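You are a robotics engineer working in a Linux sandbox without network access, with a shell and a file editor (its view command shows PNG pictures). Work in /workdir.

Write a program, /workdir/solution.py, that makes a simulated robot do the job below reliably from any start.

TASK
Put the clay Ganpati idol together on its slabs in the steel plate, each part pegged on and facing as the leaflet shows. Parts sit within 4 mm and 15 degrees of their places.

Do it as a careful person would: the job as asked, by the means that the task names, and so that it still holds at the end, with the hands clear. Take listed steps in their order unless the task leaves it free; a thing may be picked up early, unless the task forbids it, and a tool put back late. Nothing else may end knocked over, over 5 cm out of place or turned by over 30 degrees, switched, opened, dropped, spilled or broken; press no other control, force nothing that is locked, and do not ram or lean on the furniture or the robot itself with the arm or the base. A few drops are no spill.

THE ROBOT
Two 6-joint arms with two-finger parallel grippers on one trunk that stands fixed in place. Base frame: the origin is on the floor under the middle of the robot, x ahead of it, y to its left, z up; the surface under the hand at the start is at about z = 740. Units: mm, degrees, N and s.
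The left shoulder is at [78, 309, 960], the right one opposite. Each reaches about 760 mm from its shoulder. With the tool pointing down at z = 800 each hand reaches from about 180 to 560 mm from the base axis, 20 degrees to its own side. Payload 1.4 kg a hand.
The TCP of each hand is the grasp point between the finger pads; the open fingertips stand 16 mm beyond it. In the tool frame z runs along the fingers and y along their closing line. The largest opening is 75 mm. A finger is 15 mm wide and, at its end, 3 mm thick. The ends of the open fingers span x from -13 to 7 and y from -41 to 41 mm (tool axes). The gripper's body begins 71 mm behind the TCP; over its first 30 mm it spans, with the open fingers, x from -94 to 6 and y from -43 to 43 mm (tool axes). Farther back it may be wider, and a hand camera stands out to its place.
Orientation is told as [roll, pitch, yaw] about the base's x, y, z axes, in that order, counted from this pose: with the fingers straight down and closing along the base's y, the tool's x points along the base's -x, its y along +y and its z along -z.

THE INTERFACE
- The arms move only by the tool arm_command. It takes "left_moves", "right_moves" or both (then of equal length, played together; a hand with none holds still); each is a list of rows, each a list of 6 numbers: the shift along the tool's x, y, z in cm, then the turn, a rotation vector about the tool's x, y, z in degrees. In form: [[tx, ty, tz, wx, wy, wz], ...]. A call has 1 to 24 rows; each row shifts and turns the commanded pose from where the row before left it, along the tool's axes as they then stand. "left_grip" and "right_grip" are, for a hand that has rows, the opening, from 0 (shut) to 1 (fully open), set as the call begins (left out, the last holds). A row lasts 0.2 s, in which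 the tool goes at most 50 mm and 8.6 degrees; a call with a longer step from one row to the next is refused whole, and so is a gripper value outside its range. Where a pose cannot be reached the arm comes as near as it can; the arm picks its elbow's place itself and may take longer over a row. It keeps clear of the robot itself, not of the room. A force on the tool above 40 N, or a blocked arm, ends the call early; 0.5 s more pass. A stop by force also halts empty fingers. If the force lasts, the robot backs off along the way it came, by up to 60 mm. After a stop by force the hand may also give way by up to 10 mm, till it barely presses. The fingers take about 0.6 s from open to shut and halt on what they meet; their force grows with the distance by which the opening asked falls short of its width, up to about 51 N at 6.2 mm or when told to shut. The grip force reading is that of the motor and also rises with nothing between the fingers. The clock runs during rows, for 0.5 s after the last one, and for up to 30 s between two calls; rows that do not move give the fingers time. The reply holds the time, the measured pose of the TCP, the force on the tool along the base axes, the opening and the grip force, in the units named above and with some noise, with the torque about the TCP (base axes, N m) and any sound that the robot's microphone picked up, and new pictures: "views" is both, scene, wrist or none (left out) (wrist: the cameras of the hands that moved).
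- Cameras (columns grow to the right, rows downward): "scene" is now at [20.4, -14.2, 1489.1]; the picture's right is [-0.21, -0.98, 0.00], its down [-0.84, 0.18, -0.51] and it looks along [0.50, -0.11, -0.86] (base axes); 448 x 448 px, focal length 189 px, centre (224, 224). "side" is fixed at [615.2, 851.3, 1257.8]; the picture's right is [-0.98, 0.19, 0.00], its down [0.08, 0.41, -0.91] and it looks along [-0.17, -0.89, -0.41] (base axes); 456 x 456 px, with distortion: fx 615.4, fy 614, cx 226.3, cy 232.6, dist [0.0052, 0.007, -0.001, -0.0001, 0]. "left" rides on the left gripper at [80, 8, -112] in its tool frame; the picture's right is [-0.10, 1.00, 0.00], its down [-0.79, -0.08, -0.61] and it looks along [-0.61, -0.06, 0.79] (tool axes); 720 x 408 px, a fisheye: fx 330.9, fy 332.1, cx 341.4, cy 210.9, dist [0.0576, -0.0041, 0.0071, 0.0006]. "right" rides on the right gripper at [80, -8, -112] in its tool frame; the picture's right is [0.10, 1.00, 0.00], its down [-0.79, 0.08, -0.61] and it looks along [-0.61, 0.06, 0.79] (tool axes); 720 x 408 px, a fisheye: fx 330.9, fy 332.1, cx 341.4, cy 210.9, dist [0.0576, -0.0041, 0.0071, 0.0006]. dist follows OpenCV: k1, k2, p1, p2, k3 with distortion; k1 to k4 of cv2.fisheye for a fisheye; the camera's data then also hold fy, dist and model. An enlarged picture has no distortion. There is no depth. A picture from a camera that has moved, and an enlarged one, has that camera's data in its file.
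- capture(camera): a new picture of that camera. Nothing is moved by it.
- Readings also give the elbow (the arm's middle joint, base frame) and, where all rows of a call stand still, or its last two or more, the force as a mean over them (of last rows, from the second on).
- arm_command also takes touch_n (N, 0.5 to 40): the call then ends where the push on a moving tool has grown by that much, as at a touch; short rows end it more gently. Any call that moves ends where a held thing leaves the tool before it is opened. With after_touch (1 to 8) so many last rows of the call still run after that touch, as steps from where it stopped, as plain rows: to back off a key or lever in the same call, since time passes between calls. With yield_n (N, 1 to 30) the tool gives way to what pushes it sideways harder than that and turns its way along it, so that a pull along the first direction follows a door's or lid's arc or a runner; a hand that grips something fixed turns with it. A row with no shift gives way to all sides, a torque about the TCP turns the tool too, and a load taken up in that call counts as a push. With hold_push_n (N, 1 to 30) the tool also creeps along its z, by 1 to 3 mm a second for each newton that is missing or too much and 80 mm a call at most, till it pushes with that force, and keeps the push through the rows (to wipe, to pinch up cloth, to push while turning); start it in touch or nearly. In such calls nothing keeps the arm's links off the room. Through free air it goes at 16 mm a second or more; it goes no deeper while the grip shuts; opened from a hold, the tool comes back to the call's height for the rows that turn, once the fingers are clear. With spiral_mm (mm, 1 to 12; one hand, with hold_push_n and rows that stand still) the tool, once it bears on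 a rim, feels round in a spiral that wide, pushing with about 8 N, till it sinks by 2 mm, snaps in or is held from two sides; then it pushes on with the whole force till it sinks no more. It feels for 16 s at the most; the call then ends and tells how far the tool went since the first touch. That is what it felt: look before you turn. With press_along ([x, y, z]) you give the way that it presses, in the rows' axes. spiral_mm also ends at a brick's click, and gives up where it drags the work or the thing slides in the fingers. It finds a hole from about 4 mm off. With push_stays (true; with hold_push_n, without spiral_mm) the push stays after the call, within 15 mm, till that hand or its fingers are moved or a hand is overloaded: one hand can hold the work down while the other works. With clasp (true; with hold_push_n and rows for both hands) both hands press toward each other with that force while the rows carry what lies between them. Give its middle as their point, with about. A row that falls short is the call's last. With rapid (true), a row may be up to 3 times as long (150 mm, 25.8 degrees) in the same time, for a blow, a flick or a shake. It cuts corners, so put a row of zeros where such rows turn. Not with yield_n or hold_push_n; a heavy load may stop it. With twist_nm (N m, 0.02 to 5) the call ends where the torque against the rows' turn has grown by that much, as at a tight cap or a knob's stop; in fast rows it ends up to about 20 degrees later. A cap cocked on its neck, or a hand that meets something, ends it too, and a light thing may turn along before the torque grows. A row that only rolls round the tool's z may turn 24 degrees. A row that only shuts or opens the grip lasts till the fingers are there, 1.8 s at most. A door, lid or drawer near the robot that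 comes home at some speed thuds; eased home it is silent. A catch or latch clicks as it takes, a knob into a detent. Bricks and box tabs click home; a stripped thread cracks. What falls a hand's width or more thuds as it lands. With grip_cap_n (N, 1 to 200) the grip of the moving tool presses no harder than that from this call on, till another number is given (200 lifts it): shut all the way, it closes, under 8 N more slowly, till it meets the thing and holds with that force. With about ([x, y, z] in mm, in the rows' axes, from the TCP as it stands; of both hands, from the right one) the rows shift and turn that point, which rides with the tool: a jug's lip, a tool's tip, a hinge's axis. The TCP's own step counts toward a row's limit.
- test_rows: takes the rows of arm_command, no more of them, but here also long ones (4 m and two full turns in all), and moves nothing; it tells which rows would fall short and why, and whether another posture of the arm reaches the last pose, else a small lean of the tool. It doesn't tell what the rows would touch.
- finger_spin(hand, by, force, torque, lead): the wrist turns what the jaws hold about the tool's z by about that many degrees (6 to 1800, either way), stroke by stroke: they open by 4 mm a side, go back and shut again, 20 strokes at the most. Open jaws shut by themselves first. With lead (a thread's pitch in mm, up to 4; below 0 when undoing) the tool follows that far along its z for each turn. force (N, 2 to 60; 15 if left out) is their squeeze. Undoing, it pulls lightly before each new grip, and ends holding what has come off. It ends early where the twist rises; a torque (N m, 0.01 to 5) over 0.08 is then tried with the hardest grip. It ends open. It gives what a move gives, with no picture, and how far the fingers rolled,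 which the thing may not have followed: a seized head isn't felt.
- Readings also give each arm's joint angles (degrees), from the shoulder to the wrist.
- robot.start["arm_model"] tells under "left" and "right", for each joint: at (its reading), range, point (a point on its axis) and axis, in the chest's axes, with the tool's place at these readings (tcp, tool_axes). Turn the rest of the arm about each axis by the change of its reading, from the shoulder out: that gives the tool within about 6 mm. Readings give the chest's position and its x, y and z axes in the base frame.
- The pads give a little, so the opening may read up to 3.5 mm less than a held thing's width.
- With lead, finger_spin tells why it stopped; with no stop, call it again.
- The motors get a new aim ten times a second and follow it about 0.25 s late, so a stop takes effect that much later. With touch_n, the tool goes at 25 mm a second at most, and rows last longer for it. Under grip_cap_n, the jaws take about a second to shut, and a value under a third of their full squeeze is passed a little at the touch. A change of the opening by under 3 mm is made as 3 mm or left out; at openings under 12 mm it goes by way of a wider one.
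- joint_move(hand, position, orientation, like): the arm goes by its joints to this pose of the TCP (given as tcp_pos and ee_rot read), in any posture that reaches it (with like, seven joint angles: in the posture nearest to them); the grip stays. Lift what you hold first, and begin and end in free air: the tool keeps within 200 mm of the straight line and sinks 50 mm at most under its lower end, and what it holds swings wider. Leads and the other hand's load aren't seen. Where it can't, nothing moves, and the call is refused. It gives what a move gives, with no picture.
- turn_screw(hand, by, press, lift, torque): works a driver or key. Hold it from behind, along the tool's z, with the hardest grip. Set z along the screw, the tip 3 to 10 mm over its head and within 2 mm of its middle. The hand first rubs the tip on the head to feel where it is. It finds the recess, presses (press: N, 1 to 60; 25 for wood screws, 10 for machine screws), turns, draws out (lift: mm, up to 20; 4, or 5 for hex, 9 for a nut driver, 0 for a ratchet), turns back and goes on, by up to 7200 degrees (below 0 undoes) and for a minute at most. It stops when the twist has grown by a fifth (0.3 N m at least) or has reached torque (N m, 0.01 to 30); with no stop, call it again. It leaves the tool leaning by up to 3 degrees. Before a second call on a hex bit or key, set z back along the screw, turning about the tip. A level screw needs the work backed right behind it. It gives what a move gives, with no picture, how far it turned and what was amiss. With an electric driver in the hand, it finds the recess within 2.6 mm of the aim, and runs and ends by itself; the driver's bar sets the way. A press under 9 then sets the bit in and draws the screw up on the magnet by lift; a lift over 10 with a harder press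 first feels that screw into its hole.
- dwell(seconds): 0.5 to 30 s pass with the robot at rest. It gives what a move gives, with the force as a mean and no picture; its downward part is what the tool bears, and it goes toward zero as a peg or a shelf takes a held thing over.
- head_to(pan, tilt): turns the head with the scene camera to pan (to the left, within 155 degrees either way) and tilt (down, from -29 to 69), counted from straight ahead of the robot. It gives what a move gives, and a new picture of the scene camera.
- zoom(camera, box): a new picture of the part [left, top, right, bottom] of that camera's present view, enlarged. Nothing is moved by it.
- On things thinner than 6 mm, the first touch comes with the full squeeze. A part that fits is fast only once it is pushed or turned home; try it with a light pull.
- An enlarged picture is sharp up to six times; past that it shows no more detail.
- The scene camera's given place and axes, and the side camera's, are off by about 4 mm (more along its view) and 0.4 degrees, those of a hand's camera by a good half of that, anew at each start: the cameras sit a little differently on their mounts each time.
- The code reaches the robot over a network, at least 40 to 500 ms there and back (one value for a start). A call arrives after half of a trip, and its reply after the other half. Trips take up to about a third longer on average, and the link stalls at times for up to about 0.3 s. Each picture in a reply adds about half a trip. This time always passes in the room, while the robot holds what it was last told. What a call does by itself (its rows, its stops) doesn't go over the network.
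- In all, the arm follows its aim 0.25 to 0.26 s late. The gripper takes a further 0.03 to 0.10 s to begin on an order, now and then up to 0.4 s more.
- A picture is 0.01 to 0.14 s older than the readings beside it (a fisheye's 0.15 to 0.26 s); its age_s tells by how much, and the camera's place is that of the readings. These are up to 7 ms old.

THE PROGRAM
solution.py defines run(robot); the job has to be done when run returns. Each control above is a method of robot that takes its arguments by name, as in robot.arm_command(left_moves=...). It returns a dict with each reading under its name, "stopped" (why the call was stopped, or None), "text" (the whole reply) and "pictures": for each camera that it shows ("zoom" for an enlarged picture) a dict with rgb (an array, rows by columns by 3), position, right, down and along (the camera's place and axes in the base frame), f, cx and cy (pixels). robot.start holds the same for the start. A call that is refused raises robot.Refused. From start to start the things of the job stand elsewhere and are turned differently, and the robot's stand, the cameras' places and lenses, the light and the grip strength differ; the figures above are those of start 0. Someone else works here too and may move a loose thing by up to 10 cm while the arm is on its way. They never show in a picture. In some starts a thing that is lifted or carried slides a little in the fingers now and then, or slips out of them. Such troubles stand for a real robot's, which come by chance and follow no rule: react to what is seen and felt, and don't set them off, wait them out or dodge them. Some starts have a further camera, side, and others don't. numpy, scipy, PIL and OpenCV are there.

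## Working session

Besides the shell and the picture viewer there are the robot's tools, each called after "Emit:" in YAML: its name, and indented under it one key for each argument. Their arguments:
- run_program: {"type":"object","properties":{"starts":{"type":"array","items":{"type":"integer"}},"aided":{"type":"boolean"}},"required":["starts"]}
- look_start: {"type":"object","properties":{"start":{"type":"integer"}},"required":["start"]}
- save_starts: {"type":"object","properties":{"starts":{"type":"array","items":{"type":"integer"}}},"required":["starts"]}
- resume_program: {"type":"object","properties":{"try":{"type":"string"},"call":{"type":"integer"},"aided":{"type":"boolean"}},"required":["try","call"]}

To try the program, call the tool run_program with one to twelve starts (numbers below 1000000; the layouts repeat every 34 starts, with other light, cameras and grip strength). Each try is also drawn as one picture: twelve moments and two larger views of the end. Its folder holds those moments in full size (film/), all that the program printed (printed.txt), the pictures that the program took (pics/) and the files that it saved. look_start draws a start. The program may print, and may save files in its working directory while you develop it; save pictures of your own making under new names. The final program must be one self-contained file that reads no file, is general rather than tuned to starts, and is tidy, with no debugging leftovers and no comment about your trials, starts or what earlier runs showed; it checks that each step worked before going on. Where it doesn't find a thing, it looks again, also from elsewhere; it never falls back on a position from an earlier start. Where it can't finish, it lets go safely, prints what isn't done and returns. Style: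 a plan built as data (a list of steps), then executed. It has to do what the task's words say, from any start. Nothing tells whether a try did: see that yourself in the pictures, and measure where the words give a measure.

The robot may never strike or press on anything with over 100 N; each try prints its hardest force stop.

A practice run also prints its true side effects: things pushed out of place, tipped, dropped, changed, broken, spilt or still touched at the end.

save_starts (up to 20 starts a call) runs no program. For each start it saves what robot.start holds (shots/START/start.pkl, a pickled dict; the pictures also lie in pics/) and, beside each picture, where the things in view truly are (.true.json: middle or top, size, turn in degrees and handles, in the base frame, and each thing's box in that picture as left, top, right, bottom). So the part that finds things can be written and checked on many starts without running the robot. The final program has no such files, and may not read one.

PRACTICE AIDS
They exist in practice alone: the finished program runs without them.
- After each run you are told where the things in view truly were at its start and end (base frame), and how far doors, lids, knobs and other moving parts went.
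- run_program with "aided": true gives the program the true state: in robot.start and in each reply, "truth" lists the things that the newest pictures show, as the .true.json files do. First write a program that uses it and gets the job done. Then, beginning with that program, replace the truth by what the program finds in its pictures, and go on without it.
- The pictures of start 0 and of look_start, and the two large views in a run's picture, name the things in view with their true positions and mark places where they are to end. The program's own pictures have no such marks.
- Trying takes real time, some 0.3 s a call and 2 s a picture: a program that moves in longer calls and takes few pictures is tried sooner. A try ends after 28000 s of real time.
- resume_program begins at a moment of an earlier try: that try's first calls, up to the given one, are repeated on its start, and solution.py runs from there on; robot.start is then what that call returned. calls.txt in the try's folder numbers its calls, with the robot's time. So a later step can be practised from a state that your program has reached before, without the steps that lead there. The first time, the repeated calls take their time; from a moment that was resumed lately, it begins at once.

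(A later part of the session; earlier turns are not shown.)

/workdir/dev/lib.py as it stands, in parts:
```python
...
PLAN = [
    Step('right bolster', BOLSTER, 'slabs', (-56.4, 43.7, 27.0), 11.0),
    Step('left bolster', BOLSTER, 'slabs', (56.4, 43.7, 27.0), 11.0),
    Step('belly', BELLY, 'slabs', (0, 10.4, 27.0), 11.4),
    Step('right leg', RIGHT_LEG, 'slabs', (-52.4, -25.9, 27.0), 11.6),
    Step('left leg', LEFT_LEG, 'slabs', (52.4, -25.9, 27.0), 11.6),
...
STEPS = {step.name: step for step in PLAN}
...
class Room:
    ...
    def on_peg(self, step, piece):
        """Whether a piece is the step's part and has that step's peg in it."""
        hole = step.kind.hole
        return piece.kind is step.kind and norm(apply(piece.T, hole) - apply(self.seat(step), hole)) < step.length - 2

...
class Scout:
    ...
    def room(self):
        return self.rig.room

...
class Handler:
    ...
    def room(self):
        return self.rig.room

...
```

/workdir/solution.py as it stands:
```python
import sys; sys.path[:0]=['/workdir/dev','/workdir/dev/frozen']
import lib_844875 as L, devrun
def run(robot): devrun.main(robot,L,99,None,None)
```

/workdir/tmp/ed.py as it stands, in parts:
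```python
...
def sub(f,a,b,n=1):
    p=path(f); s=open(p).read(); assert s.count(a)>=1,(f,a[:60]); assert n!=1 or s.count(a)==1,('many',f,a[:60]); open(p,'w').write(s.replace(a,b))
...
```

View /workdir/tmp/a.png

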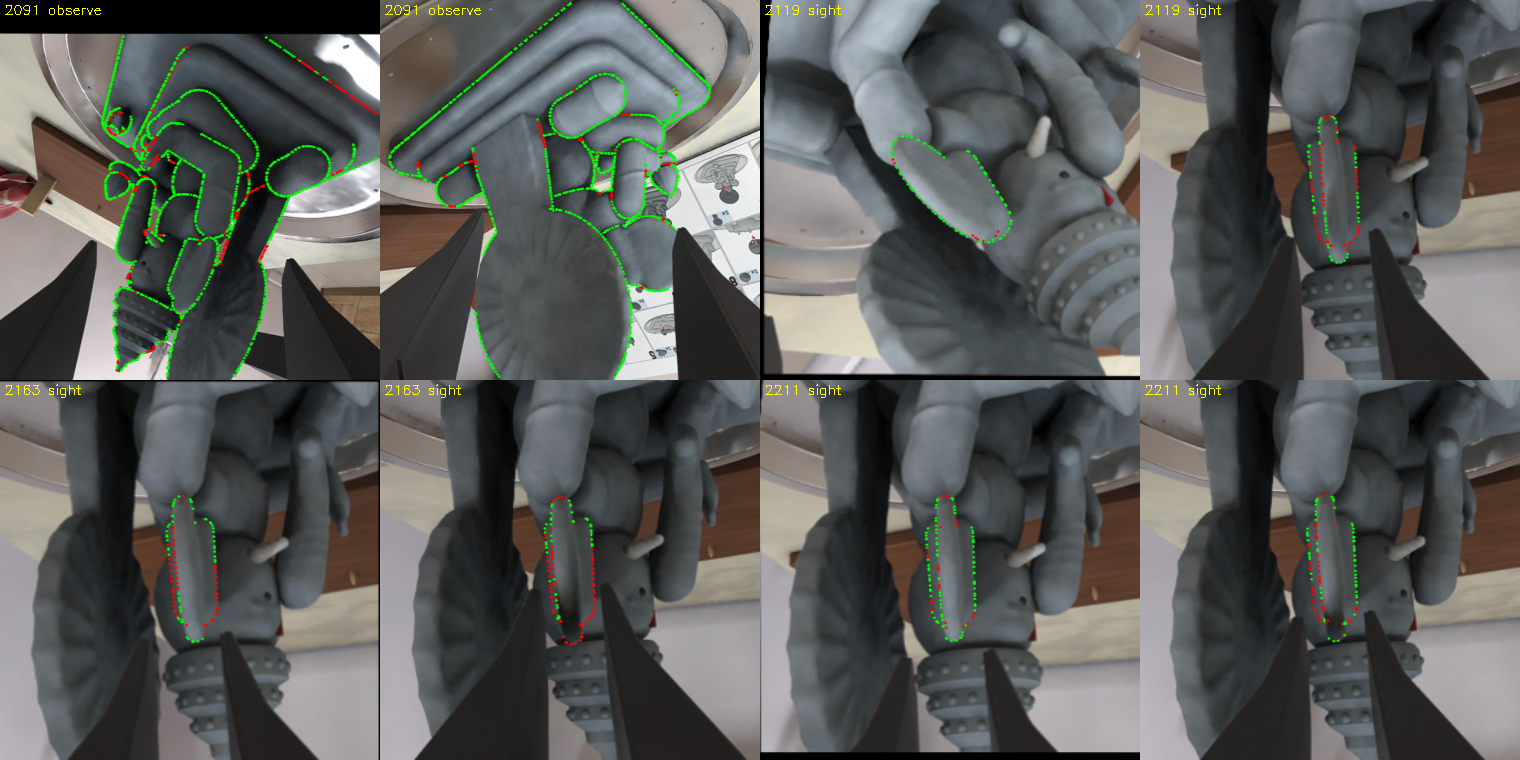

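```bash
cd /workdir && ls && wc -l src/*.py && cat src/74_handling.py
```

```text
build.py
dev
mk.py
pics
runs
shots
solution.py
src
src_017
src_018
src_020
src_022
src_023
src_025
src_026
start0
tmp
   122 src/10_geometry.py
   116 src/20_kinematics.py
    91 src/30_camera.py
   174 src/40_solids.py
   128 src/42_shapes.py
    67 src/43_parts.py
    69 src/44_outlines.py
   179 src/46_fit.py
   163 src/48_survey.py
   144 src/49_recognise.py
    86 src/50_pegs.py
   259 src/52_room.py
   230 src/54_grasps.py
   228 src/60_arm.py
   223 src/62_routes.py
   164 src/70_moving.py
   262 src/72_looking.py
   196 src/74_handling.py
   185 src/75_seating.py
   172 src/76_job.py
   418 src/99_weights.py
  3676 total
# ======================================================================== taking, leaving and passing parts

GRIP, FIRM_GRIP = 20, 48
SLIPS = [(0 * Y, 7), (0 * Y, 18), *((sign * swing, 9) for swing in (14 * Y, 30 * Y, 15 * Z, 15 * X, 50 * Y, 75 * Y)
                                    for sign in (1, -1))]
HALO_SLIPS = [(swing * Y, 48) for swing in (0, 15, -15, 30, -30, 50, -50)]


def tips_over(piece, tool, gap):
    """How high the fingertips stand over a piece's lowest point."""
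    tips = carried(tool, finger_balls(gap))
    return (tips[:, 2] - tips[:, 3]).min() - apply(piece.T, piece.solid.points)[:, 2].min()


class Handler:
    """Takes parts and lets them go."""

    def __init__(self, rig, scout):
        self.rig, self.scout = rig, scout

    @property
    def room(self):
        return self.rig.room

    def sight(self, arm, piece, earlier, reach, needed=True):
        """Fits a piece anew to a picture from where the arm stands; earlier views tell how deep it lies in that."""
        arm.settle()
        views = close_ups(piece, [*earlier, arm.look(piece.centre, 1.15 * piece.radius + 22)])
        drift = loosely(np.eye(4), piece.centre, 0.5, reach / 2.5)
        chain = (*drift, *loosely(piece.T, piece.centre, 2, 1))
        shots = [Shot(view, () if view is views[-1] else (*drift, *loosely(view.T, piece.centre, 0, 0.7)),
                      {piece: (piece.solid, chain)}, self.room.hiding(piece)) for view in views]
        slide(shots[-1:], drift[1], reach)
        fit(shots)
        share = agreement(shots[-1:], piece)[0]
        log('sighted', round(share, 2), (end_of(chain) - piece.T)[:3, 3], rotvec((end_of(chain) @ inv(piece.T))[:3, :3]))  # dev
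        keep('sight', shots)  # dev
        if share < 0.45:
            if needed:
                raise Trouble('it is not where it was seen')
            return earlier
        piece.T = end_of(chain)
        return [shot.view for shot in shots]

    def grasp(self, arm, piece, grasp, width, views):
        """Shuts the fingers on a piece, so that it lies at grasp in the tool's axes."""
        goal, opening = piece.T @ inv(grasp), width + TO_TAKE
        self.rig.approach(arm, goal, -self.rig.stand_off(arm, goal, piece, opening) * goal[:3, 2], opening)
        start = arm.tool
        try:
            for back, step, reach in ((18, 11, 7), (0, 5, 3)):
                views = self.sight(arm, piece, views, reach, needed=not arm.other.load)
                goal = backed(piece.T @ inv(grasp), back)
                low = not arm.other.load and tips_over(piece, goal, opening) < 5
                left = arm.creep(goal, goal[:3, 2], step, 1.0 + back / 10, give=8)
                if left > (8 if low else 3.5):
                    raise Trouble('the fingers met something on their way')
            if low and (left > 3.5 or piece.kind is EAR and piece.T[2, 2] < 0.75):
                self.touch_down(arm, piece)
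            arm.wait(3, grip=0, grip_cap_n=GRIP)
            arm.wait(2)
            log('gripped', round(width, 1), arm.gap, arm.reply[arm.hand + '_finger_force'], (arm.tool - goal)[:3, 3])  # dev
            if not (6 if piece.kind is HALO else max(width - 8, 1.5)) < arm.gap < width + (2.6 if arm.other.load else 4):
                arm.wait(1, grip=opening)
                raise Trouble('the fingers did not close on it as they should')
        except Trouble:
            self.withdraw(arm, -arm.tool[:3, 2], (arm.tool - start)[:3, 3] @ arm.tool[:3, 2])
            raise
        held = inv(arm.tool) @ piece.T
        arm.load = Piece(piece.kind, squared(piece.kind, shifted(held, (grasp - held)[1, 3] * Y)))
        arm.load.sure = True
        if piece.kind is HALO:
            arm.wait(2, grip=0, grip_cap_n=FIRM_GRIP)

    @staticmethod
    def touch_down(arm, piece):
        """Sets the fingertips on the ground, so that a flat part can't slip out under them and its height is known."""
        height = tips_over(piece, arm.tool, arm.gap)
        left = arm.creep(shifted(arm.tool, -(max(height, 0) + 7) * Z), -Z, 2, guided=20, give=4)
        log('tips', round(height, 1), round(left, 1), round(tips_over(piece, arm.tool, arm.gap), 1))  # dev
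        if left > 0.7:
            piece.T = shifted(piece.T, np.clip(tips_over(piece, arm.tool, arm.gap), -3, 5) * Z)

    def withdraw(self, arm, way, distance, careful=14):
        """Moves the tool straight off, gently at first."""
        tool = arm.tool
        for _ in range(2):
            arm.recover_aim()
            try:
                arm.creep(shifted(tool, min(careful, distance) * way), way, 3.5, give=8)
                if distance > careful:
                    arm.steer(shifted(tool, distance * way))
                return
            except OutOfReach:
                self.rig.step_aside(arm.other)

    def take(self, arm, piece, grasp, width, views):
        """Takes hold of a loose piece."""
        if views[-1].hand != arm.hand:
            views = self.sight_from_afar(arm, piece, views)
        self.grasp(arm, piece, grasp, width, views)
        self.room.loose.remove(piece)

    def lift(self, arm, piece):
        """Lifts a piece that was just taken. One that sticks on the idol is let go, lest it take others along."""
        tool, way, pegged = arm.tool, self.room.way_out(piece), self.room.pegged(piece)
        if pegged and piece.kind is HALO:
            self.room.turn_board(piece.centre, 0.8 * rotvec((arm.held.T @ inv(piece.T))[:3, :3])[2])
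        if any(self.room.on_peg(step, piece) for step in PLAN if step.on in STEPS):
            if arm.creep(shifted(tool, 14 * way), way, 2.5, guided=30, give=6) > 3:
                arm.steer(tool, 2)
                self.room.loose.append(self.release(arm))
                self.back_off(arm, piece)
                raise Upset('it sticks on its peg')
        self.withdraw(arm, way, LIFT[2] - (arm.tool - tool)[:3, 3] @ way, 18 if pegged else 8)
        if self.see_load(arm) > 6:
            arm.load.sure = False

    def sight_from_afar(self, arm, piece, views):
        """Brings a piece that the other arm's camera has seen into this arm's reckoning."""
        self.scout.take_vantage(arm, piece.centre, [piece], views)
        return self.sight(arm, piece, views, 12)

    def see_load(self, arm, watcher=None):
        """Finds how the load lies between the fingers; tells by how many mm it has slid.

        The halo takes the other arm as a watcher, since the hand's own camera sees its disc edge-on."""
        arm.settle()
        if arm.gap < 1.5:
            raise Trouble('it has slipped out of the fingers')
        load, tool, fits = arm.load, arm.tool, []
        if load.kind is HALO and abs(load.T[1, 1]) > 0.95 and not watcher:
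            return 0.0
        view = close_ups(arm.held, [(watcher or arm).look(arm.held.centre, 1.15 * load.radius + 22)])[0]
        for swing, reach in HALO_SLIPS if watcher else SLIPS:
            chain = (tool, *loosely(turned(load.T, swing, PINCH), PINCH, (4, 9, 4), (reach / 2.3, 1, reach / 2.3)))
            shots = [Shot(view, (), {load: (load.solid, chain)})]
            slide(shots, chain[2], (reach, 0, reach))
            fit(shots, (4, 3, 2, 1.3, 0.9))
            found, length = agreement(shots, load)
            share = found * min(length / 40, 1)
            fits.append((share - 0.14 * bool(fits) - norm(swing) / 600, share, length, inv(tool) @ end_of(chain), shots))
            if fits[-1][0] > 0.76:
                break
        _, share, length, T, shots = max(fits, key=lambda entry: entry[0])
        log('load', len(fits), round(share, 2), (T - load.T)[:3, 3], rotvec((T @ inv(load.T))[:3, :3]), arm.gap)  # dev
        keep('load', shots)  # dev
        if share < 0.4:
            load.sure = length < 40
            return 0.0 if load.sure else np.inf
        slid = norm(apply(T, load.solid.points) - apply(load.T, load.solid.points)).mean()
        load.T, load.sure = T, True
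        return slid

    def release(self, arm):
        """Opens the fingers as wide as suits what stands round them; gives the piece as they leave it."""
        piece, openings = arm.held, np.clip(arm.gap + 1.5 + np.array([TO_LEAVE, 10, 14, 19]), 12.5, OPEN)
        q = arm.solve(backed(arm.tool, np.array([0, 6, 14, 24, 36])))[0]
        obstacles = [piece, *self.room.obstacles(), *arm.other.obstacles()[1:4]]
        gaps = [np.minimum(arm.leeway(q, opening, obstacles), 5).sum() for opening in openings]
        arm.load, piece.share, piece.sure = None, 0.9, True
        arm.wait(2, grip=openings[np.argmax(gaps)])
        return piece

    def back_off(self, arm, piece):
        self.withdraw(arm, -arm.tool[:3, 2], self.rig.stand_off(arm, arm.tool, piece, arm.gap))

    def put_down(self, arm, tool):
        rest = set_down(arm.load.kind, tool @ arm.load.T, self.room.levels)
        self.rig.approach(arm, tool, LIFT)
        self.see_load(arm)
        tool = rest @ inv(arm.load.T)
        arm.steer(shifted(tool, 14 * Z))
        depth = 5 if arm.load.sure else 15
        left = arm.creep(shifted(tool, -depth * Z), -Z, 2, guided=depth + 8, give=4) - depth
        log('put down', left)  # dev
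        if left > 11 and arm.load.sure and arm.load.kind is not HALO:
            self.room.furniture.insert(0, Box.standing(arm.held.centre[:2], (30, 30), 0, TABLE + 25))
            self.withdraw(arm, Z, LIFT[2] - left)
            raise Trouble('something lies where it was to rest')
        piece = self.release(arm)
        piece.T = set_down(piece.kind, piece.T, self.room.levels)
        self.room.loose.append(piece)
        self.back_off(arm, piece)

    def hand_over(self, giver, tool, grasp, width):
        taker = giver.other
        self.rig.step_aside(taker)
        self.rig.travel(giver, giver.solve(tool)[0])
        self.see_load(giver)
        piece, giver.load.sure = giver.held, False
        views = self.sight_from_afar(taker, piece, [giver.look(piece.centre, 1.15 * piece.radius + 22)])
        giver.load.sure = True
        self.grasp(taker, piece, grasp, width, views)
        self.back_off(giver, self.release(giver))
        self.see_load(taker)
```

```bash
cd /workdir && cat src/75_seating.py src/76_job.py
```

```text
# ======================================================================== putting a part on its peg

SEARCH = [(0, 0, 0), (0, 0, 0), (1.7, 0, 0), (-1.7, 0, 0), (0, 1.7, 0), (0, -1.7, 0)]
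FEEL = 0.85 * np.sqrt(np.arange(8))[:, None] * bearing(137.5 * np.arange(8), 0)


class Seating:
    """Puts the part that an arm holds on the peg of a step, while the other arm's camera watches.

    While it is wary, it stops at pictures that leave a doubt. swing is by how much the part's turn between the
    fingers may be off."""

    def __init__(self, handler, step, arm, tool, wary):
        self.handler, self.rig, self.room, self.step, self.arm = handler, handler.rig, handler.room, step, arm
        seats = seat_choices(step.kind, self.room.seat(step))[0][:, 0]
        self.turn = inv(seats[0]) @ seats[norm(rotvec((inv(seats) @ tool @ arm.load.T)[:, :3, :3])).argmin()]
        self.wary, self.swing = wary, 4.0

    @property
    def seat(self):
        return self.room.seat(self.step) @ self.turn

    @property
    def foot(self):
        return apply(self.seat, self.step.kind.hole)

    @property
    def hole(self):
        """The part's hole in the tool's axes."""
        return apply(self.arm.load.T, self.step.kind.hole)

    @property
    def out(self):
        return -self.room.seat(self.step)[:3, :3] @ self.step.kind.way_in

    def tool(self, height=0.0):
        """The tool's pose with the part at a height over its seat."""
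        return shifted(self.seat @ inv(self.arm.load.T), height * self.out)

    def misfit(self):
        """How far the held part's hole lies over its peg's foot, and beside the peg."""
        off = apply(self.arm.tool, self.hole) - self.foot
        return off @ self.out, norm(np.cross(off, self.out))

    def put_on(self):
        """Brings the part over its peg, slides it on and lets it go."""
        arm, handler, step, clear = self.arm, self.handler, self.step, self.step.length + 25
        if step.kind is HALO:
            self.show()
        self.rig.approach(arm, self.tool(), clear * self.out)
        slid = handler.see_load(arm)
        if self.wary and (slid > 9 or slid > 3.5 and not self.has_room()):
            raise Trouble('it has slid in the fingers')
        width, heights = (24, (25, 45, 65)) if step.kind is HALO else (7, (5, step.length + 5))
        self.post_watcher(self.tool(), width, heights)
        self.observe(8)
        arm.steer(self.tool(clear))
        try:
            if not any(self.lower(frame(self.out, X) @ offset) for offset in SEARCH):
                raise Upset('it does not go onto its peg')
        except Trouble:
            if arm.gap > 1.5:
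                handler.withdraw(arm, self.out, clear - self.misfit()[0])
            raise
        self.straighten()
        self.let_go()

    def set_right(self):
        """Turns a part to its seat that was taken as it hung askew on its peg, without lifting it."""
        arm, hole = self.arm, pose(p=self.step.kind.hole)
        try:
            self.post_watcher(arm.tool, 7, (5, self.step.length + 5))
            self.observe(8)
            start, goal = arm.held.T @ hole, self.seat @ hole
            for share in np.linspace(0, 1, 3 + int(norm(rotvec((inv(start) @ goal)[:3, :3])) / 4))[1:]:
                arm.steer(between(start, goal, share) @ inv(arm.load.T @ hole), 3)
            self.push_on()
            self.straighten()
        finally:
            self.let_go()

    def let_go(self):
        self.room.seated[self.step.name] = piece = self.handler.release(self.arm)
        self.handler.back_off(self.arm, piece)
        piece.share = self.observe(3)
        self.room.level()

    def has_room(self):
        """Whether the hand can get to the seat with the part as it now lies in the fingers."""
        visit = Visits(self.arm, self.tool()[None, None], self.arm.gap + 1.5, 0, TO_LEAVE,
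                       (self.step.length + 25) * self.out, self.room.obstacles(), 1.5)
        return len(cheapest([visit])[0]) > 0

    def show(self):
        """Holds the halo up beside the idol, which hides its foot at the seat, to learn how it hangs in the fingers."""
        arm = self.arm
        shifts = [(ahead, SIDE[arm.hand] * aside, 50) for aside in (115, 90, -115) for ahead in (0, -35, 30)]
        for tool in shifted(self.tool(), np.array(shifts)):
            q, margin = arm.solve(tool[None])
            if margin[0] > 3 and arm.allowed(q)[0] and arm.leeway(q, OPEN, self.room.obstacles(), True, arm.load)[0] > 6:
                self.rig.approach(arm, tool, 0 * Z)
                self.post_watcher(tool, 24, (0, 50, 100), 300)
                if self.observe(8) < 0.5 and self.wary and self.handler.see_load(arm, arm.other) > 8:
                    raise Trouble('it has slid in the fingers')
                if self.observe(3) > 0.55:
                    self.swing = 0.25
                return

    def post_watcher(self, tool, width, heights, nearest=190):
        """Brings the other camera to see the part's foot along the fingers' closing line, which their own can't."""
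        def dislike(ways, _):
            return 5 * (1 - (ways @ tool[:3, 1]) ** 2) + 2 * (ways @ self.out) ** 2

        arm = self.arm
        ring = width * bearing(np.arange(0, 360, 90), 0) @ frame(self.out, tool[:3, 1]).T
        points = np.concatenate([apply(tool, self.hole) + height * self.out + ring for height in heights])
        holder = [*arm.obstacles(tool)[:4], *arm.obstacles(backed(tool, 1.4 * STAND_OFF))[:4]]
        self.rig.visit(arm.other, self.rig.vantages(arm.other, points, (nearest, 540), (6, 72), dislike,
                                                    keep_off=holder, floor=TABLE + 45))

    def shares(self, reach):
        """Fits the idol and the part to a picture from each hand; gives the shares of the part and of its bearer."""
        arm, name = self.arm, self.step.name
        arm.settle()
        part = arm.held if arm.load else self.room.seated[name]
        centre = (self.foot + part.centre) / 2
        radius = max(norm(part.centre - centre) + part.radius + 8, 72)
        views = [hand.look(centre, radius, 2.6 if radius < 90 else 2) for hand in (arm, arm.other)]
        shares = self.handler.scout.fit_idol(views, self.foot, reach, [name], arm if arm.load else None, self.swing)
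        log('shares', shares['load' if arm.load else name][0], shares[self.step.on][0],  # dev
            np.array(self.misfit() if arm.load else self.room.astray(self.step, self.room.seated[name])))  # dev
        return shares['load' if arm.load else name], shares[self.step.on]

    def observe(self, reach):
        """Gives the part's share, and makes sure that its bearer is there."""
        part, bearer = self.shares(reach)
        if self.arm.load and self.wary and is_gone(*bearer):
            raise Upset(f'the {self.step.on} cannot be made out')
        return part[0]

    def lower(self, offset):
        """One try to slide the part onto its peg; tells whether it is so far on that it may be let go."""
        def tips_bearer(left):
            """The head and the open hand give way too easily for the arm to feel that; it has to be seen."""
            if self.step.kind in (TRUNK, MODAK) and self.wary and 3.5 < left < length - 3:
                share = self.shares(3)[1][0]
                pushes.append(share < 0.45 or (apply(inv(self.room.base), self.foot) - foot) @ self.step.kind.way_in > 2.6)
            return any(pushes)

        arm, length, down = self.arm, self.step.length, -self.out
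        way, stride, give = (down, 6, 8) if self.misfit()[0] > length + 7 else (-down, 3, 9 + 6 * (self.step.kind is HALO))
        arm.creep(self.tool(length + 7), way, stride, 1.5, give=give, point=self.hole)
        if self.observe(3) < 0.35 and self.wary:
            raise Trouble('it does not lie in the fingers as it did')
        if arm.solve(np.array([self.tool(), self.tool(length)]))[1].min() < 1:
            raise OutOfReach('the arm cannot hold it square to its seat')
        foot, pushes = apply(inv(self.room.base), self.foot), []
        arm.creep(shifted(self.tool(-1), offset), down, 2.2, 0.8, length + 2.5, point=self.hole,
                  feel=FEEL @ frame(down, X).T, amiss=tips_bearer)
        log('lowered', self.misfit()[0], pushes)  # dev
        return not any(pushes) and self.push_on()

    def push_on(self):
        """Pushes a part further that is part of the way on its peg; tells whether it may be let go then."""
        length = self.step.length
        for give in (7, 11, None):
            self.observe(3)
            height, beside = self.misfit()
            if not (give and 2.2 < height < length - 2 and beside < 3.5):
                return height < (3 if self.step.kind is TRUNK else length - 5) and beside < 5
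            self.arm.creep(self.tool(-1), -self.out, 2.2, guided=length + 10, give=give, point=self.hole)

    def straighten(self):
        """Leads the part round with the one that bears it, if that has turned on its own peg."""
        if self.step.on not in STEPS:
            return
        arm, bearer = self.arm, self.room.seated[self.step.on]
        yaw = rotvec((bearer.T @ inv(self.room.place(STEPS[self.step.on])))[:3, :3])[2]
        straight = turned(bearer.T, -yaw * Z, apply(bearer.T, bearer.kind.hole))
        goal, middle = self.room.seat(self.step, straight) @ self.turn @ inv(arm.load.T), arm.load.centre
        move = apply(goal, middle) - apply(self.tool(), middle)
        if norm(move) > 1.3 and arm.solve(goal)[1] > 1:
            log('straighten', yaw, move)  # dev
            arm.creep(goal, unit(move), 1.5, give=5, point=middle)
            self.observe(3)
# ======================================================================== the job

PATIENCE = 8
TIME_LIMIT = 14000
ALLOWED = 4.0, 15.0


class Job:
    """Works through the plan, and takes up again what has come undone."""

    def __init__(self, robot):
        self.rig = Rig(robot)
        self.scout = Scout(self.rig)
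        self.handler = Handler(self.rig, self.scout)
        self.planner, self.upset = None, False
        self.setbacks, self.seatings, self.tried = Counter(), Counter(), {step.name: [] for step in PLAN}

    @property
    def room(self):
        return self.rig.room

    @property
    def holder(self):
        return next((arm for arm in self.rig.arms if arm.load), None)

    def prepare(self):
        """Finds the things and calibrates the arms; tells whether that worked."""
        for _ in range(3):
            with self.caught('getting ready'):
                self.scout.survey()
                self.scout.calibrate()
                return True
        return False

    def next_step(self):
        """The first step still to do whose peg is there, as long as patience and time last."""
        seated, in_time = self.room.seated, max(arm.reply['t'] for arm in self.rig.arms) < TIME_LIMIT
        return next((step for step in PLAN if step.name not in seated and step.on in seated
                     and self.setbacks[step.name] < PATIENCE and in_time), None)

    def assemble(self):
        """Carries out the steps, and sets down a part that is left in a hand."""
        self.setbacks.clear()
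        self.rig.lift_bars()
        while step := self.next_step():
            keep('state', self, step)  # dev
            with self.caught(step.name):
                self.advance(step)
        for _ in range(4):
            with self.caught('putting it back'):
                if self.holder:
                    self.move_on(None)

    @contextlib.contextmanager
    def caught(self, name):
        """Counts a trouble against a step, and brings the arms into a known state."""
        try:
            yield
        except (Trouble, self.rig.robot.Refused) as trouble:
            print(f'{name}: {trouble}')
            log('TROUBLE', name, trouble)  # dev
            self.setbacks[name] += PATIENCE if isinstance(trouble, Lost) else 1
            self.upset |= isinstance(trouble, Upset)
            for arm in self.rig.arms:
                arm.recover_aim()
                arm.wait(1)
                if arm.load and arm.gap < 1.5:
                    self.room.loose.append(Piece(arm.load.kind, set_down(arm.load.kind, arm.held.T, self.room.levels)))
                    self.upset |= bool(self.room.in_plate(arm.held.centre, 60))
                    arm.load = None

    def advance(self, step):
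        """Takes the step's part one stage further on its way to its seat."""
        self.setbacks[step.name] += 0.3
        if self.upset:
            self.upset = False
            self.audit(list(self.room.seated))
        elif self.holder:
            self.move_on(step)
        else:
            self.fetch(step)

    def fetch(self, step):
        """Takes the step's part, or else a part that keeps the hands from it."""
        piece, views = self.scout.find(step.kind, self.room.seat(step)[:3, 3])
        if self.sits(step, piece):
            self.room.loose.remove(piece)
            self.room.seated[step.name] = piece
            return
        planner = Planner(self.rig.arms, self.room, step, piece, self.tried[step.name], self.setbacks[step.name] > 3)
        askew = self.room.on_peg(step, piece) and self.room.astray(step, piece)[1] < 40 and step.kind is not HALO
        choice = askew and planner.first_grasp(direct=True)
        in_place, choice = bool(choice), choice or planner.first_grasp()
        if not choice and (hindrance := planner.hindrance()):
            piece, views = self.scout.find(hindrance[0].kind, hindrance[0].centre)
            its_step = next(other for other in PLAN if other.kind is piece.kind)
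            planner = Planner(self.rig.arms, self.room, its_step, piece, self.tried[its_step.name], keep_off=hindrance[1])
            choice = planner.first_grasp()
        if not choice:
            raise Trouble('there is no way to take it')
        arm, grasp, width = choice
        log('PICK', piece.kind.shape.__name__, arm.hand, round(width), round(angle((piece.T @ inv(grasp))[:3, 2], -Z)), 'IN PLACE' * in_place)  # dev
        self.planner = planner
        self.tried[planner.step.name].append(grasp)
        self.handler.take(arm, piece, grasp, width, views)
        if in_place:
            self.seat(step, arm, arm.tool, Seating.set_right)
        else:
            self.handler.lift(arm, piece)

    def move_on(self, step):
        """Seats the held part, passes it to the other hand, or sets it down."""
        arm, planner = self.holder, self.planner
        if planner.step is not step and planner.keep_off is None:
            planner.keep_off = []
        route = planner.onward(arm)
        if route.action == 'rest':
            self.handler.put_down(arm, route.tool)
        elif route.action == 'pass':
            self.handler.hand_over(arm, route.tool, route.onward, route.width)
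        else:
            self.seat(step, arm, route.tool, Seating.put_on)

    def seat(self, step, arm, tool, manner):
        """Seats the part that an arm holds, and looks at it closely if that leaves a doubt."""
        manner(Seating(self.handler, step, arm, tool, self.setbacks[step.name] < 4))
        self.seatings[step.name] += 1
        self.rig.lift_bars()
        piece = self.room.seated[step.name]
        if piece.share < 0.5 or not self.sits(step, piece):
            self.audit([step.name], strict=True)

    def sits(self, step, piece, strict=True):
        """Whether a piece is at the step's place; if strict, well within what is allowed at its first two seatings."""
        bears = any(other.on == step.name for other in PLAN)
        bounds = (2.6 if bears else 3.2, 11) if strict and self.seatings[step.name] < 3 else ALLOWED
        return np.less(self.room.astray(step, piece), bounds).all()

    def audit(self, names, strict=False):
        """Looks at the idol closely; of the named parts, those count as loose again that are gone or sit askew."""
        seated, shares = self.room.seated, self.scout.review(names)
        log('AUDIT', *(f'{step.name} {shares[step.name][0]:.2f} {np.array(self.room.astray(step, seated[step.name]))};'  # dev
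                       for step in PLAN if step.name in names))  # dev
        for step in PLAN:
            if step.name in seated and (step.name in names or step.on not in seated):
                piece, gone = seated[step.name], is_gone(*shares[step.name]) or step.on not in seated
                laden = any(other.on == step.name and other.name in seated for other in PLAN)
                piece.share = shares[step.name][0]
                if gone or not (laden or self.sits(step, piece, strict)):
                    print(f'{step.name}: it does not sit as it should')
                    log('TROUBLE', step.name, 'unseated', gone)  # dev
                    piece.sure = not gone
                    self.room.loose.append(seated.pop(step.name))

    def undone(self):
        seated = self.room.seated
        return [step.name for step in PLAN if step.name not in seated or not self.sits(step, seated[step.name], False)]


def run(robot):
    job = Job(robot)
    if job.prepare():
        for _ in range(3):
            job.assemble()
            with job.caught('checking the idol'):
                job.audit(list(job.room.seated))
                if len(job.room.seated) > len(PLAN):
                    break
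    for arm in job.rig.arms:
        with job.caught('taking the hands away'):
            job.rig.step_aside(arm)
    print('Not done: ' + ', '.join(job.undone()) if job.undone() else 'The idol is put together.')
```

```bash
cd /workdir && grep -n "on_peg" -A8 src/52_room.py | head -60; cat tmp/ed.py; cat mk.py; cat build.py
```

```text
199:    def on_peg(self, step, piece):
200-        """Whether a piece is the step's part and has that step's peg in it."""
201-        hole = step.kind.hole
202-        return piece.kind is step.kind and norm(apply(piece.T, hole) - apply(self.seat(step), hole)) < step.length - 2
203-
204-    def way_out(self, piece):
205-        """The way in which to lift a loose part: up, unless it hangs on its peg."""
206:        return next((-self.seat(step)[:3, :3] @ step.kind.way_in for step in PLAN if self.on_peg(step, piece)), Z)
207-
208-    def free_spots(self, piece, keep_off):
209-        """Level places on the table or a board with room for a part and a hand, well spread."""
210-        grid = np.stack(np.meshgrid(np.arange(-150, 100, 12) + self.base[0, 3], np.arange(-600, 400, 12), TABLE), -1)
211-        spots, radius = grid.reshape(-1, 3), min(piece.radius, 45)
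212-        levels = level_at(self.boards, spots[:, None] + (radius + 6) * bearing(np.arange(0, 360, 45), 0))
213-        spots = np.c_[spots[:, :2], levels[:, 0]][np.ptp(levels, axis=1) == 0]
214-        spots = spots[~self.in_plate(spots, 10 + max(radius, 30))]
def path(f): return f if '/' in f else '/workdir/src/'+f+('' if f.endswith('.py') else '.py')
def sub(f,a,b,n=1):
    p=path(f); s=open(p).read(); assert s.count(a)>=1,(f,a[:60]); assert n!=1 or s.count(a)==1,('many',f,a[:60]); open(p,'w').write(s.replace(a,b))
def cut(f,a,b,new):
    """replaces from a up to (not including) b; b None = end"""
    p=path(f); s=open(p).read(); i=s.index(a); j=len(s) if b is None else s.index(b,i+1); open(p,'w').write(s[:i]+new+s[j:])
"""python mk.py [steps] [folder call]: builds a development solution.py with a frozen copy of the library."""
import sys,os,shutil,time
os.system('python /workdir/build.py'); name='lib_%d'%(time.time()%1e6); os.makedirs('/workdir/dev/frozen',exist_ok=True); shutil.copy('/workdir/dev/lib.py',f'/workdir/dev/frozen/{name}.py')
steps=int(sys.argv[1]) if len(sys.argv)>1 else 99; state=('/workdir/'+sys.argv[2],int(sys.argv[3])) if len(sys.argv)>3 else None
open('/workdir/solution.py','w').write(f"import sys; sys.path[:0]=['/workdir/dev','/workdir/dev/frozen']\nimport {name} as L, devrun\ndef run(robot): devrun.main(robot,L,{steps},{state},{os.environ.get('ONLY') and os.environ['ONLY'].split(',')})\n")
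import glob,sys,re
src=''.join(open(f).read().strip('\n')+'\n\n\n' for f in sorted(glob.glob('/workdir/src/[0-9]*.py'))).rstrip('\n')+'\n'
hook="""
class DEV:
    say=staticmethod(lambda *a,**k:None); keep=staticmethod(lambda *a,**k:None)
def log(*a): DEV.say(*a)
def keep(*a,**k): DEV.keep(*a,**k)
"""
open('/workdir/dev/lib.py','w').write(src+hook)
if 'final' in sys.argv: open('/workdir/solution.py','w').write(''.join(l for l in src.splitlines(True) if not l.rstrip().endswith('# dev')))
```

```bash
cd /workdir/tmp && cat > e57.py <<'EOF'
from ed import *
sub('52_room','''    def way_out(self, piece):''','''    def on_idol(self, piece):
        return any(self.on_peg(step, piece) for step in PLAN if step.on in STEPS)

    def way_out(self, piece):''')
sub('74_handling','''        if any(self.room.on_peg(step, piece) for step in PLAN if step.on in STEPS):''','''        if self.room.on_idol(piece):''')
sub('74_handling','''        if share < 0.45:
            if needed:''','''        if share < (0.3 if self.room.on_idol(piece) else 0.45):
            if needed:''')
EOF
python e57.py && cd .. && cp -r src src_027 && python mk.py && cat solution.py && cat dev/devrun.py && ls STOP KILL 2>/dev/null; cat dev/say.sh
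```

```text
import sys; sys.path[:0]=['/workdir/dev','/workdir/dev/frozen']
import lib_853995 as L, devrun
def run(robot): devrun.main(robot,L,99,None,None)
"""Development wrapper: logs calls, keeps pictures of the fits, saves and restores the job's state."""
import sys,os,pickle,time,traceback; sys.path.insert(0,'/workdir/dev')
import numpy as np, cv2
np.set_printoptions(precision=1,suppress=True,linewidth=220)
def kname(L,solid):
    for n in 'SLABS BOLSTER BELLY RIGHT_LEG LEFT_LEG CHEST BLESSING_ARM OPEN_ARM HEAD TRUNK EAR CROWN MOUSE MODAK HALO FINGER WRIST'.split():
        if getattr(L,n).__dict__.get('solid') is solid: return n
def pv(L,v): return dict(jpg=cv2.imencode('.jpg',v.rgb,[cv2.IMWRITE_JPEG_QUALITY,96,cv2.IMWRITE_JPEG_SAMPLING_FACTOR,cv2.IMWRITE_JPEG_SAMPLING_FACTOR_444])[1],T=v.T,f=v.f,c=v.c,hand=v.hand,hidden=[(kname(L,b.solid),b.T) for b in v.hidden_by])
def pp(L,p): return p and (kname(L,p.solid),p.T,p.share,p.sure)
def up(L,t):
    if t is None: return None
    p=L.Piece(getattr(L,t[0]),t[1],t[2]); p.sure=t[3]; return p
def dump(L,job):
    r=job.room
    return dict(boards=[(b.T,b.half) for b in r.boards],furniture=[(b.T,b.half) for b in r.furniture],loose=[pp(L,p) for p in r.loose],seated={n:pp(L,p) for n,p in r.seated.items()},
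        planner=job.planner and (job.planner.step.name,job.planner.lying,[]),arms=[dict(errors=a.model.errors,mount=a.model.nominal_mount,lens=(a.lens.f,a.lens.c,a.lens.fisheye),aim=a.aim,known=a.aim_known,load=pp(L,a.load),barred=a.barred,motors=a.motors,gap=a.gap) for a in job.rig.arms],
        scene_error=job.scout.scene_error,inspected=list(job.scout.inspected))
def restore(L,job,d):
    r=L.Room(np.eye(4),[L.Box(*b) for b in d['boards']],[L.Box(*b) for b in d['furniture']]); r.loose=[up(L,t) for t in d['loose']]; r.seated={n:up(L,t) for n,t in d['seated'].items()}; job.rig.room=r
    for a,s in zip(job.rig.arms,d['arms']):
        a.model.nominal_mount=s['mount']; a.model.set(s['errors']); a.lens=L.View(np.zeros((408,720,3),np.uint8),np.eye(4),*s['lens']); a.aim,a.aim_known,a.load,a.barred,a.motors,a.gap=s['aim'],s['known'],up(L,s['load']),s['barred'],s['motors'],s['gap']
    if job.holder: job.holder.load.sure=True
    if job.holder and d.get('planner'): n,T,c=d['planner']; job.planner=L.Planner(job.rig.arms,r,L.STEPS[n],L.Piece(job.holder.load.kind,T),[])
    r.furniture=[L.Box(L.shifted(b.T,-23*L.Z),b.half-[8,8,0]) if abs(b.T[2,3]-695)<6 else b for b in r.furniture]
    job.scout.scene_error,job.scout.inspected=d['scene_error'],d['inspected']
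class Rec:
    def __init__(s,robot,L):
        s.r=robot; s.L=L; s.start=robot.start; s.Refused=robot.Refused; s.n=0; s.troubles=0; s.cap=1e9; s.last=robot.start; s.f=open('log.pkl','ab'); s.rec('start',{},robot.start); L.DEV.say=s.say; L.DEV.keep=s.keep
    def put(s,e): pickle.dump(e,s.f); s.f.flush()
    def rec(s,name,args,r):
        e={k:v for k,v in r.items() if k!='pictures' and (k!='text' or r.get('stopped') or name=='test_rows' or 'sound' in v or 'reach' in v)}; e.update(_name=name,_args=args,_n=s.n,pictures={k:{**p,'rgb':None} for k,p in r.get('pictures',{}).items()}); s.put(e)
    def say(s,*a):
        s.troubles+=a[0]=='TROUBLE'
        with open('say.txt','a') as f: print(s.n,'t%.0f'%s.last.get('t',0),*(round(float(x),2) if isinstance(x,float) else x for x in a),file=f)
    def keep(s,what,*a):
        L=s.L; e=dict(_name=what,_n=s.n,t=s.last.get('t'))
        if what=='creep': e.update(v=a)
        elif what=='state': e.update(state=dump(L,a[0]),step=a[1].name); s.say('STATE',a[1].name,'cpu %.0f'%time.process_time())
        elif what=='plan': e.update(view=pv(L,a[0]),loose=[pp(L,p) for p in a[1].loose])
        elif what=='confirm': e.update(shots=[dict(view=pv(L,v),things={'p':pp(L,a[0])[:2]},blockers=[(kname(L,b.solid),b.T) for b in a[2] if hasattr(b,'solid')],matches={}) for v in L.close_ups(a[0],a[1])],share=a[0].share)
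        else: e.update(shots=[dict(view=pv(L,sh.view),T0=sh.picture.T,things={(n if isinstance(n,str) else 'p'):(kname(L,so),L.end_of(ch)) for n,(so,ch) in sh.things.items()},
             blockers=[(kname(L,b.solid),b.T) for b in sh.blockers if b not in sh.picture.hidden_by and hasattr(b,'solid')],matches={(n if isinstance(n,str) else 'p'):m for n,m in sh.matches.items()}) for sh in a[0]])
        s.put(e)
    def __getattr__(s,name):
        def f(**a):
            if s.last.get('t',0)>s.cap or os.path.exists('/workdir/KILL'): s.say('CAP'); raise SystemExit
            try: r=getattr(s.r,name)(**a)
            except s.Refused as e: s.say('REFUSED',name,str(e)[:200]); raise
            s.n+=1
            if 't' in r and 'left_tcp_pos' in r: s.last=r
            if r.get('stopped'): s.say('STOPPED',r['stopped'][:160])
            s.rec(name,a,r); return r
        return f
def main(robot,L,steps=99,state=None,only=None,cap=5400,troubles=18):
    r=Rec(robot,L)
    try:
        if state:
            folder,n=state; E=[]
            with open(folder+'/log.pkl','rb') as f:
                while not (E and E[-1]['_name']=='state' and E[-1]['_n']>=n): E.append(pickle.load(f))
            r.start={**robot.start,'pictures':pickle.load(open('/workdir/shots/0/start.pkl','rb'))['pictures']}
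            L.Job.prepare=lambda job:restore(L,job,E[-1]['state']) or True
        if only:
            def pick(job):
                s=next((s for s in L.PLAN if s.name in only and s.name not in job.room.seated and job.setbacks[s.name]<L.PATIENCE),None)
                if s is None: raise SystemExit
                return s
            L.Job.next_step=pick; cap,troubles=600+450*len(only),6
        go=L.Job.advance
        def limited(job,step):
            if len(job.room.seated)>steps or os.path.exists('/workdir/STOP') or r.troubles>=troubles: raise SystemExit
            go(job,step)
        L.Job.advance=limited; r.cap=r.start.get('t',0)+cap
        L.run(r)
    except SystemExit: pass
    except Exception: r.say(traceback.format_exc()); print(traceback.format_exc()[-600:])
    r.say('END cpu %.0f'%time.process_time())
#!/bin/bash
# say.sh run first last : lines of say.txt between two call numbers, without the fit details
awk -v a=$2 -v b=$3 '$1+0>=a && $1+0<=b' /workdir/runs/$1/say.txt | sed 's/np.float64(\([-0-9.inf]*\))/\1/g' | grep -v "${4:-fitted}" | cut -c1-150
```

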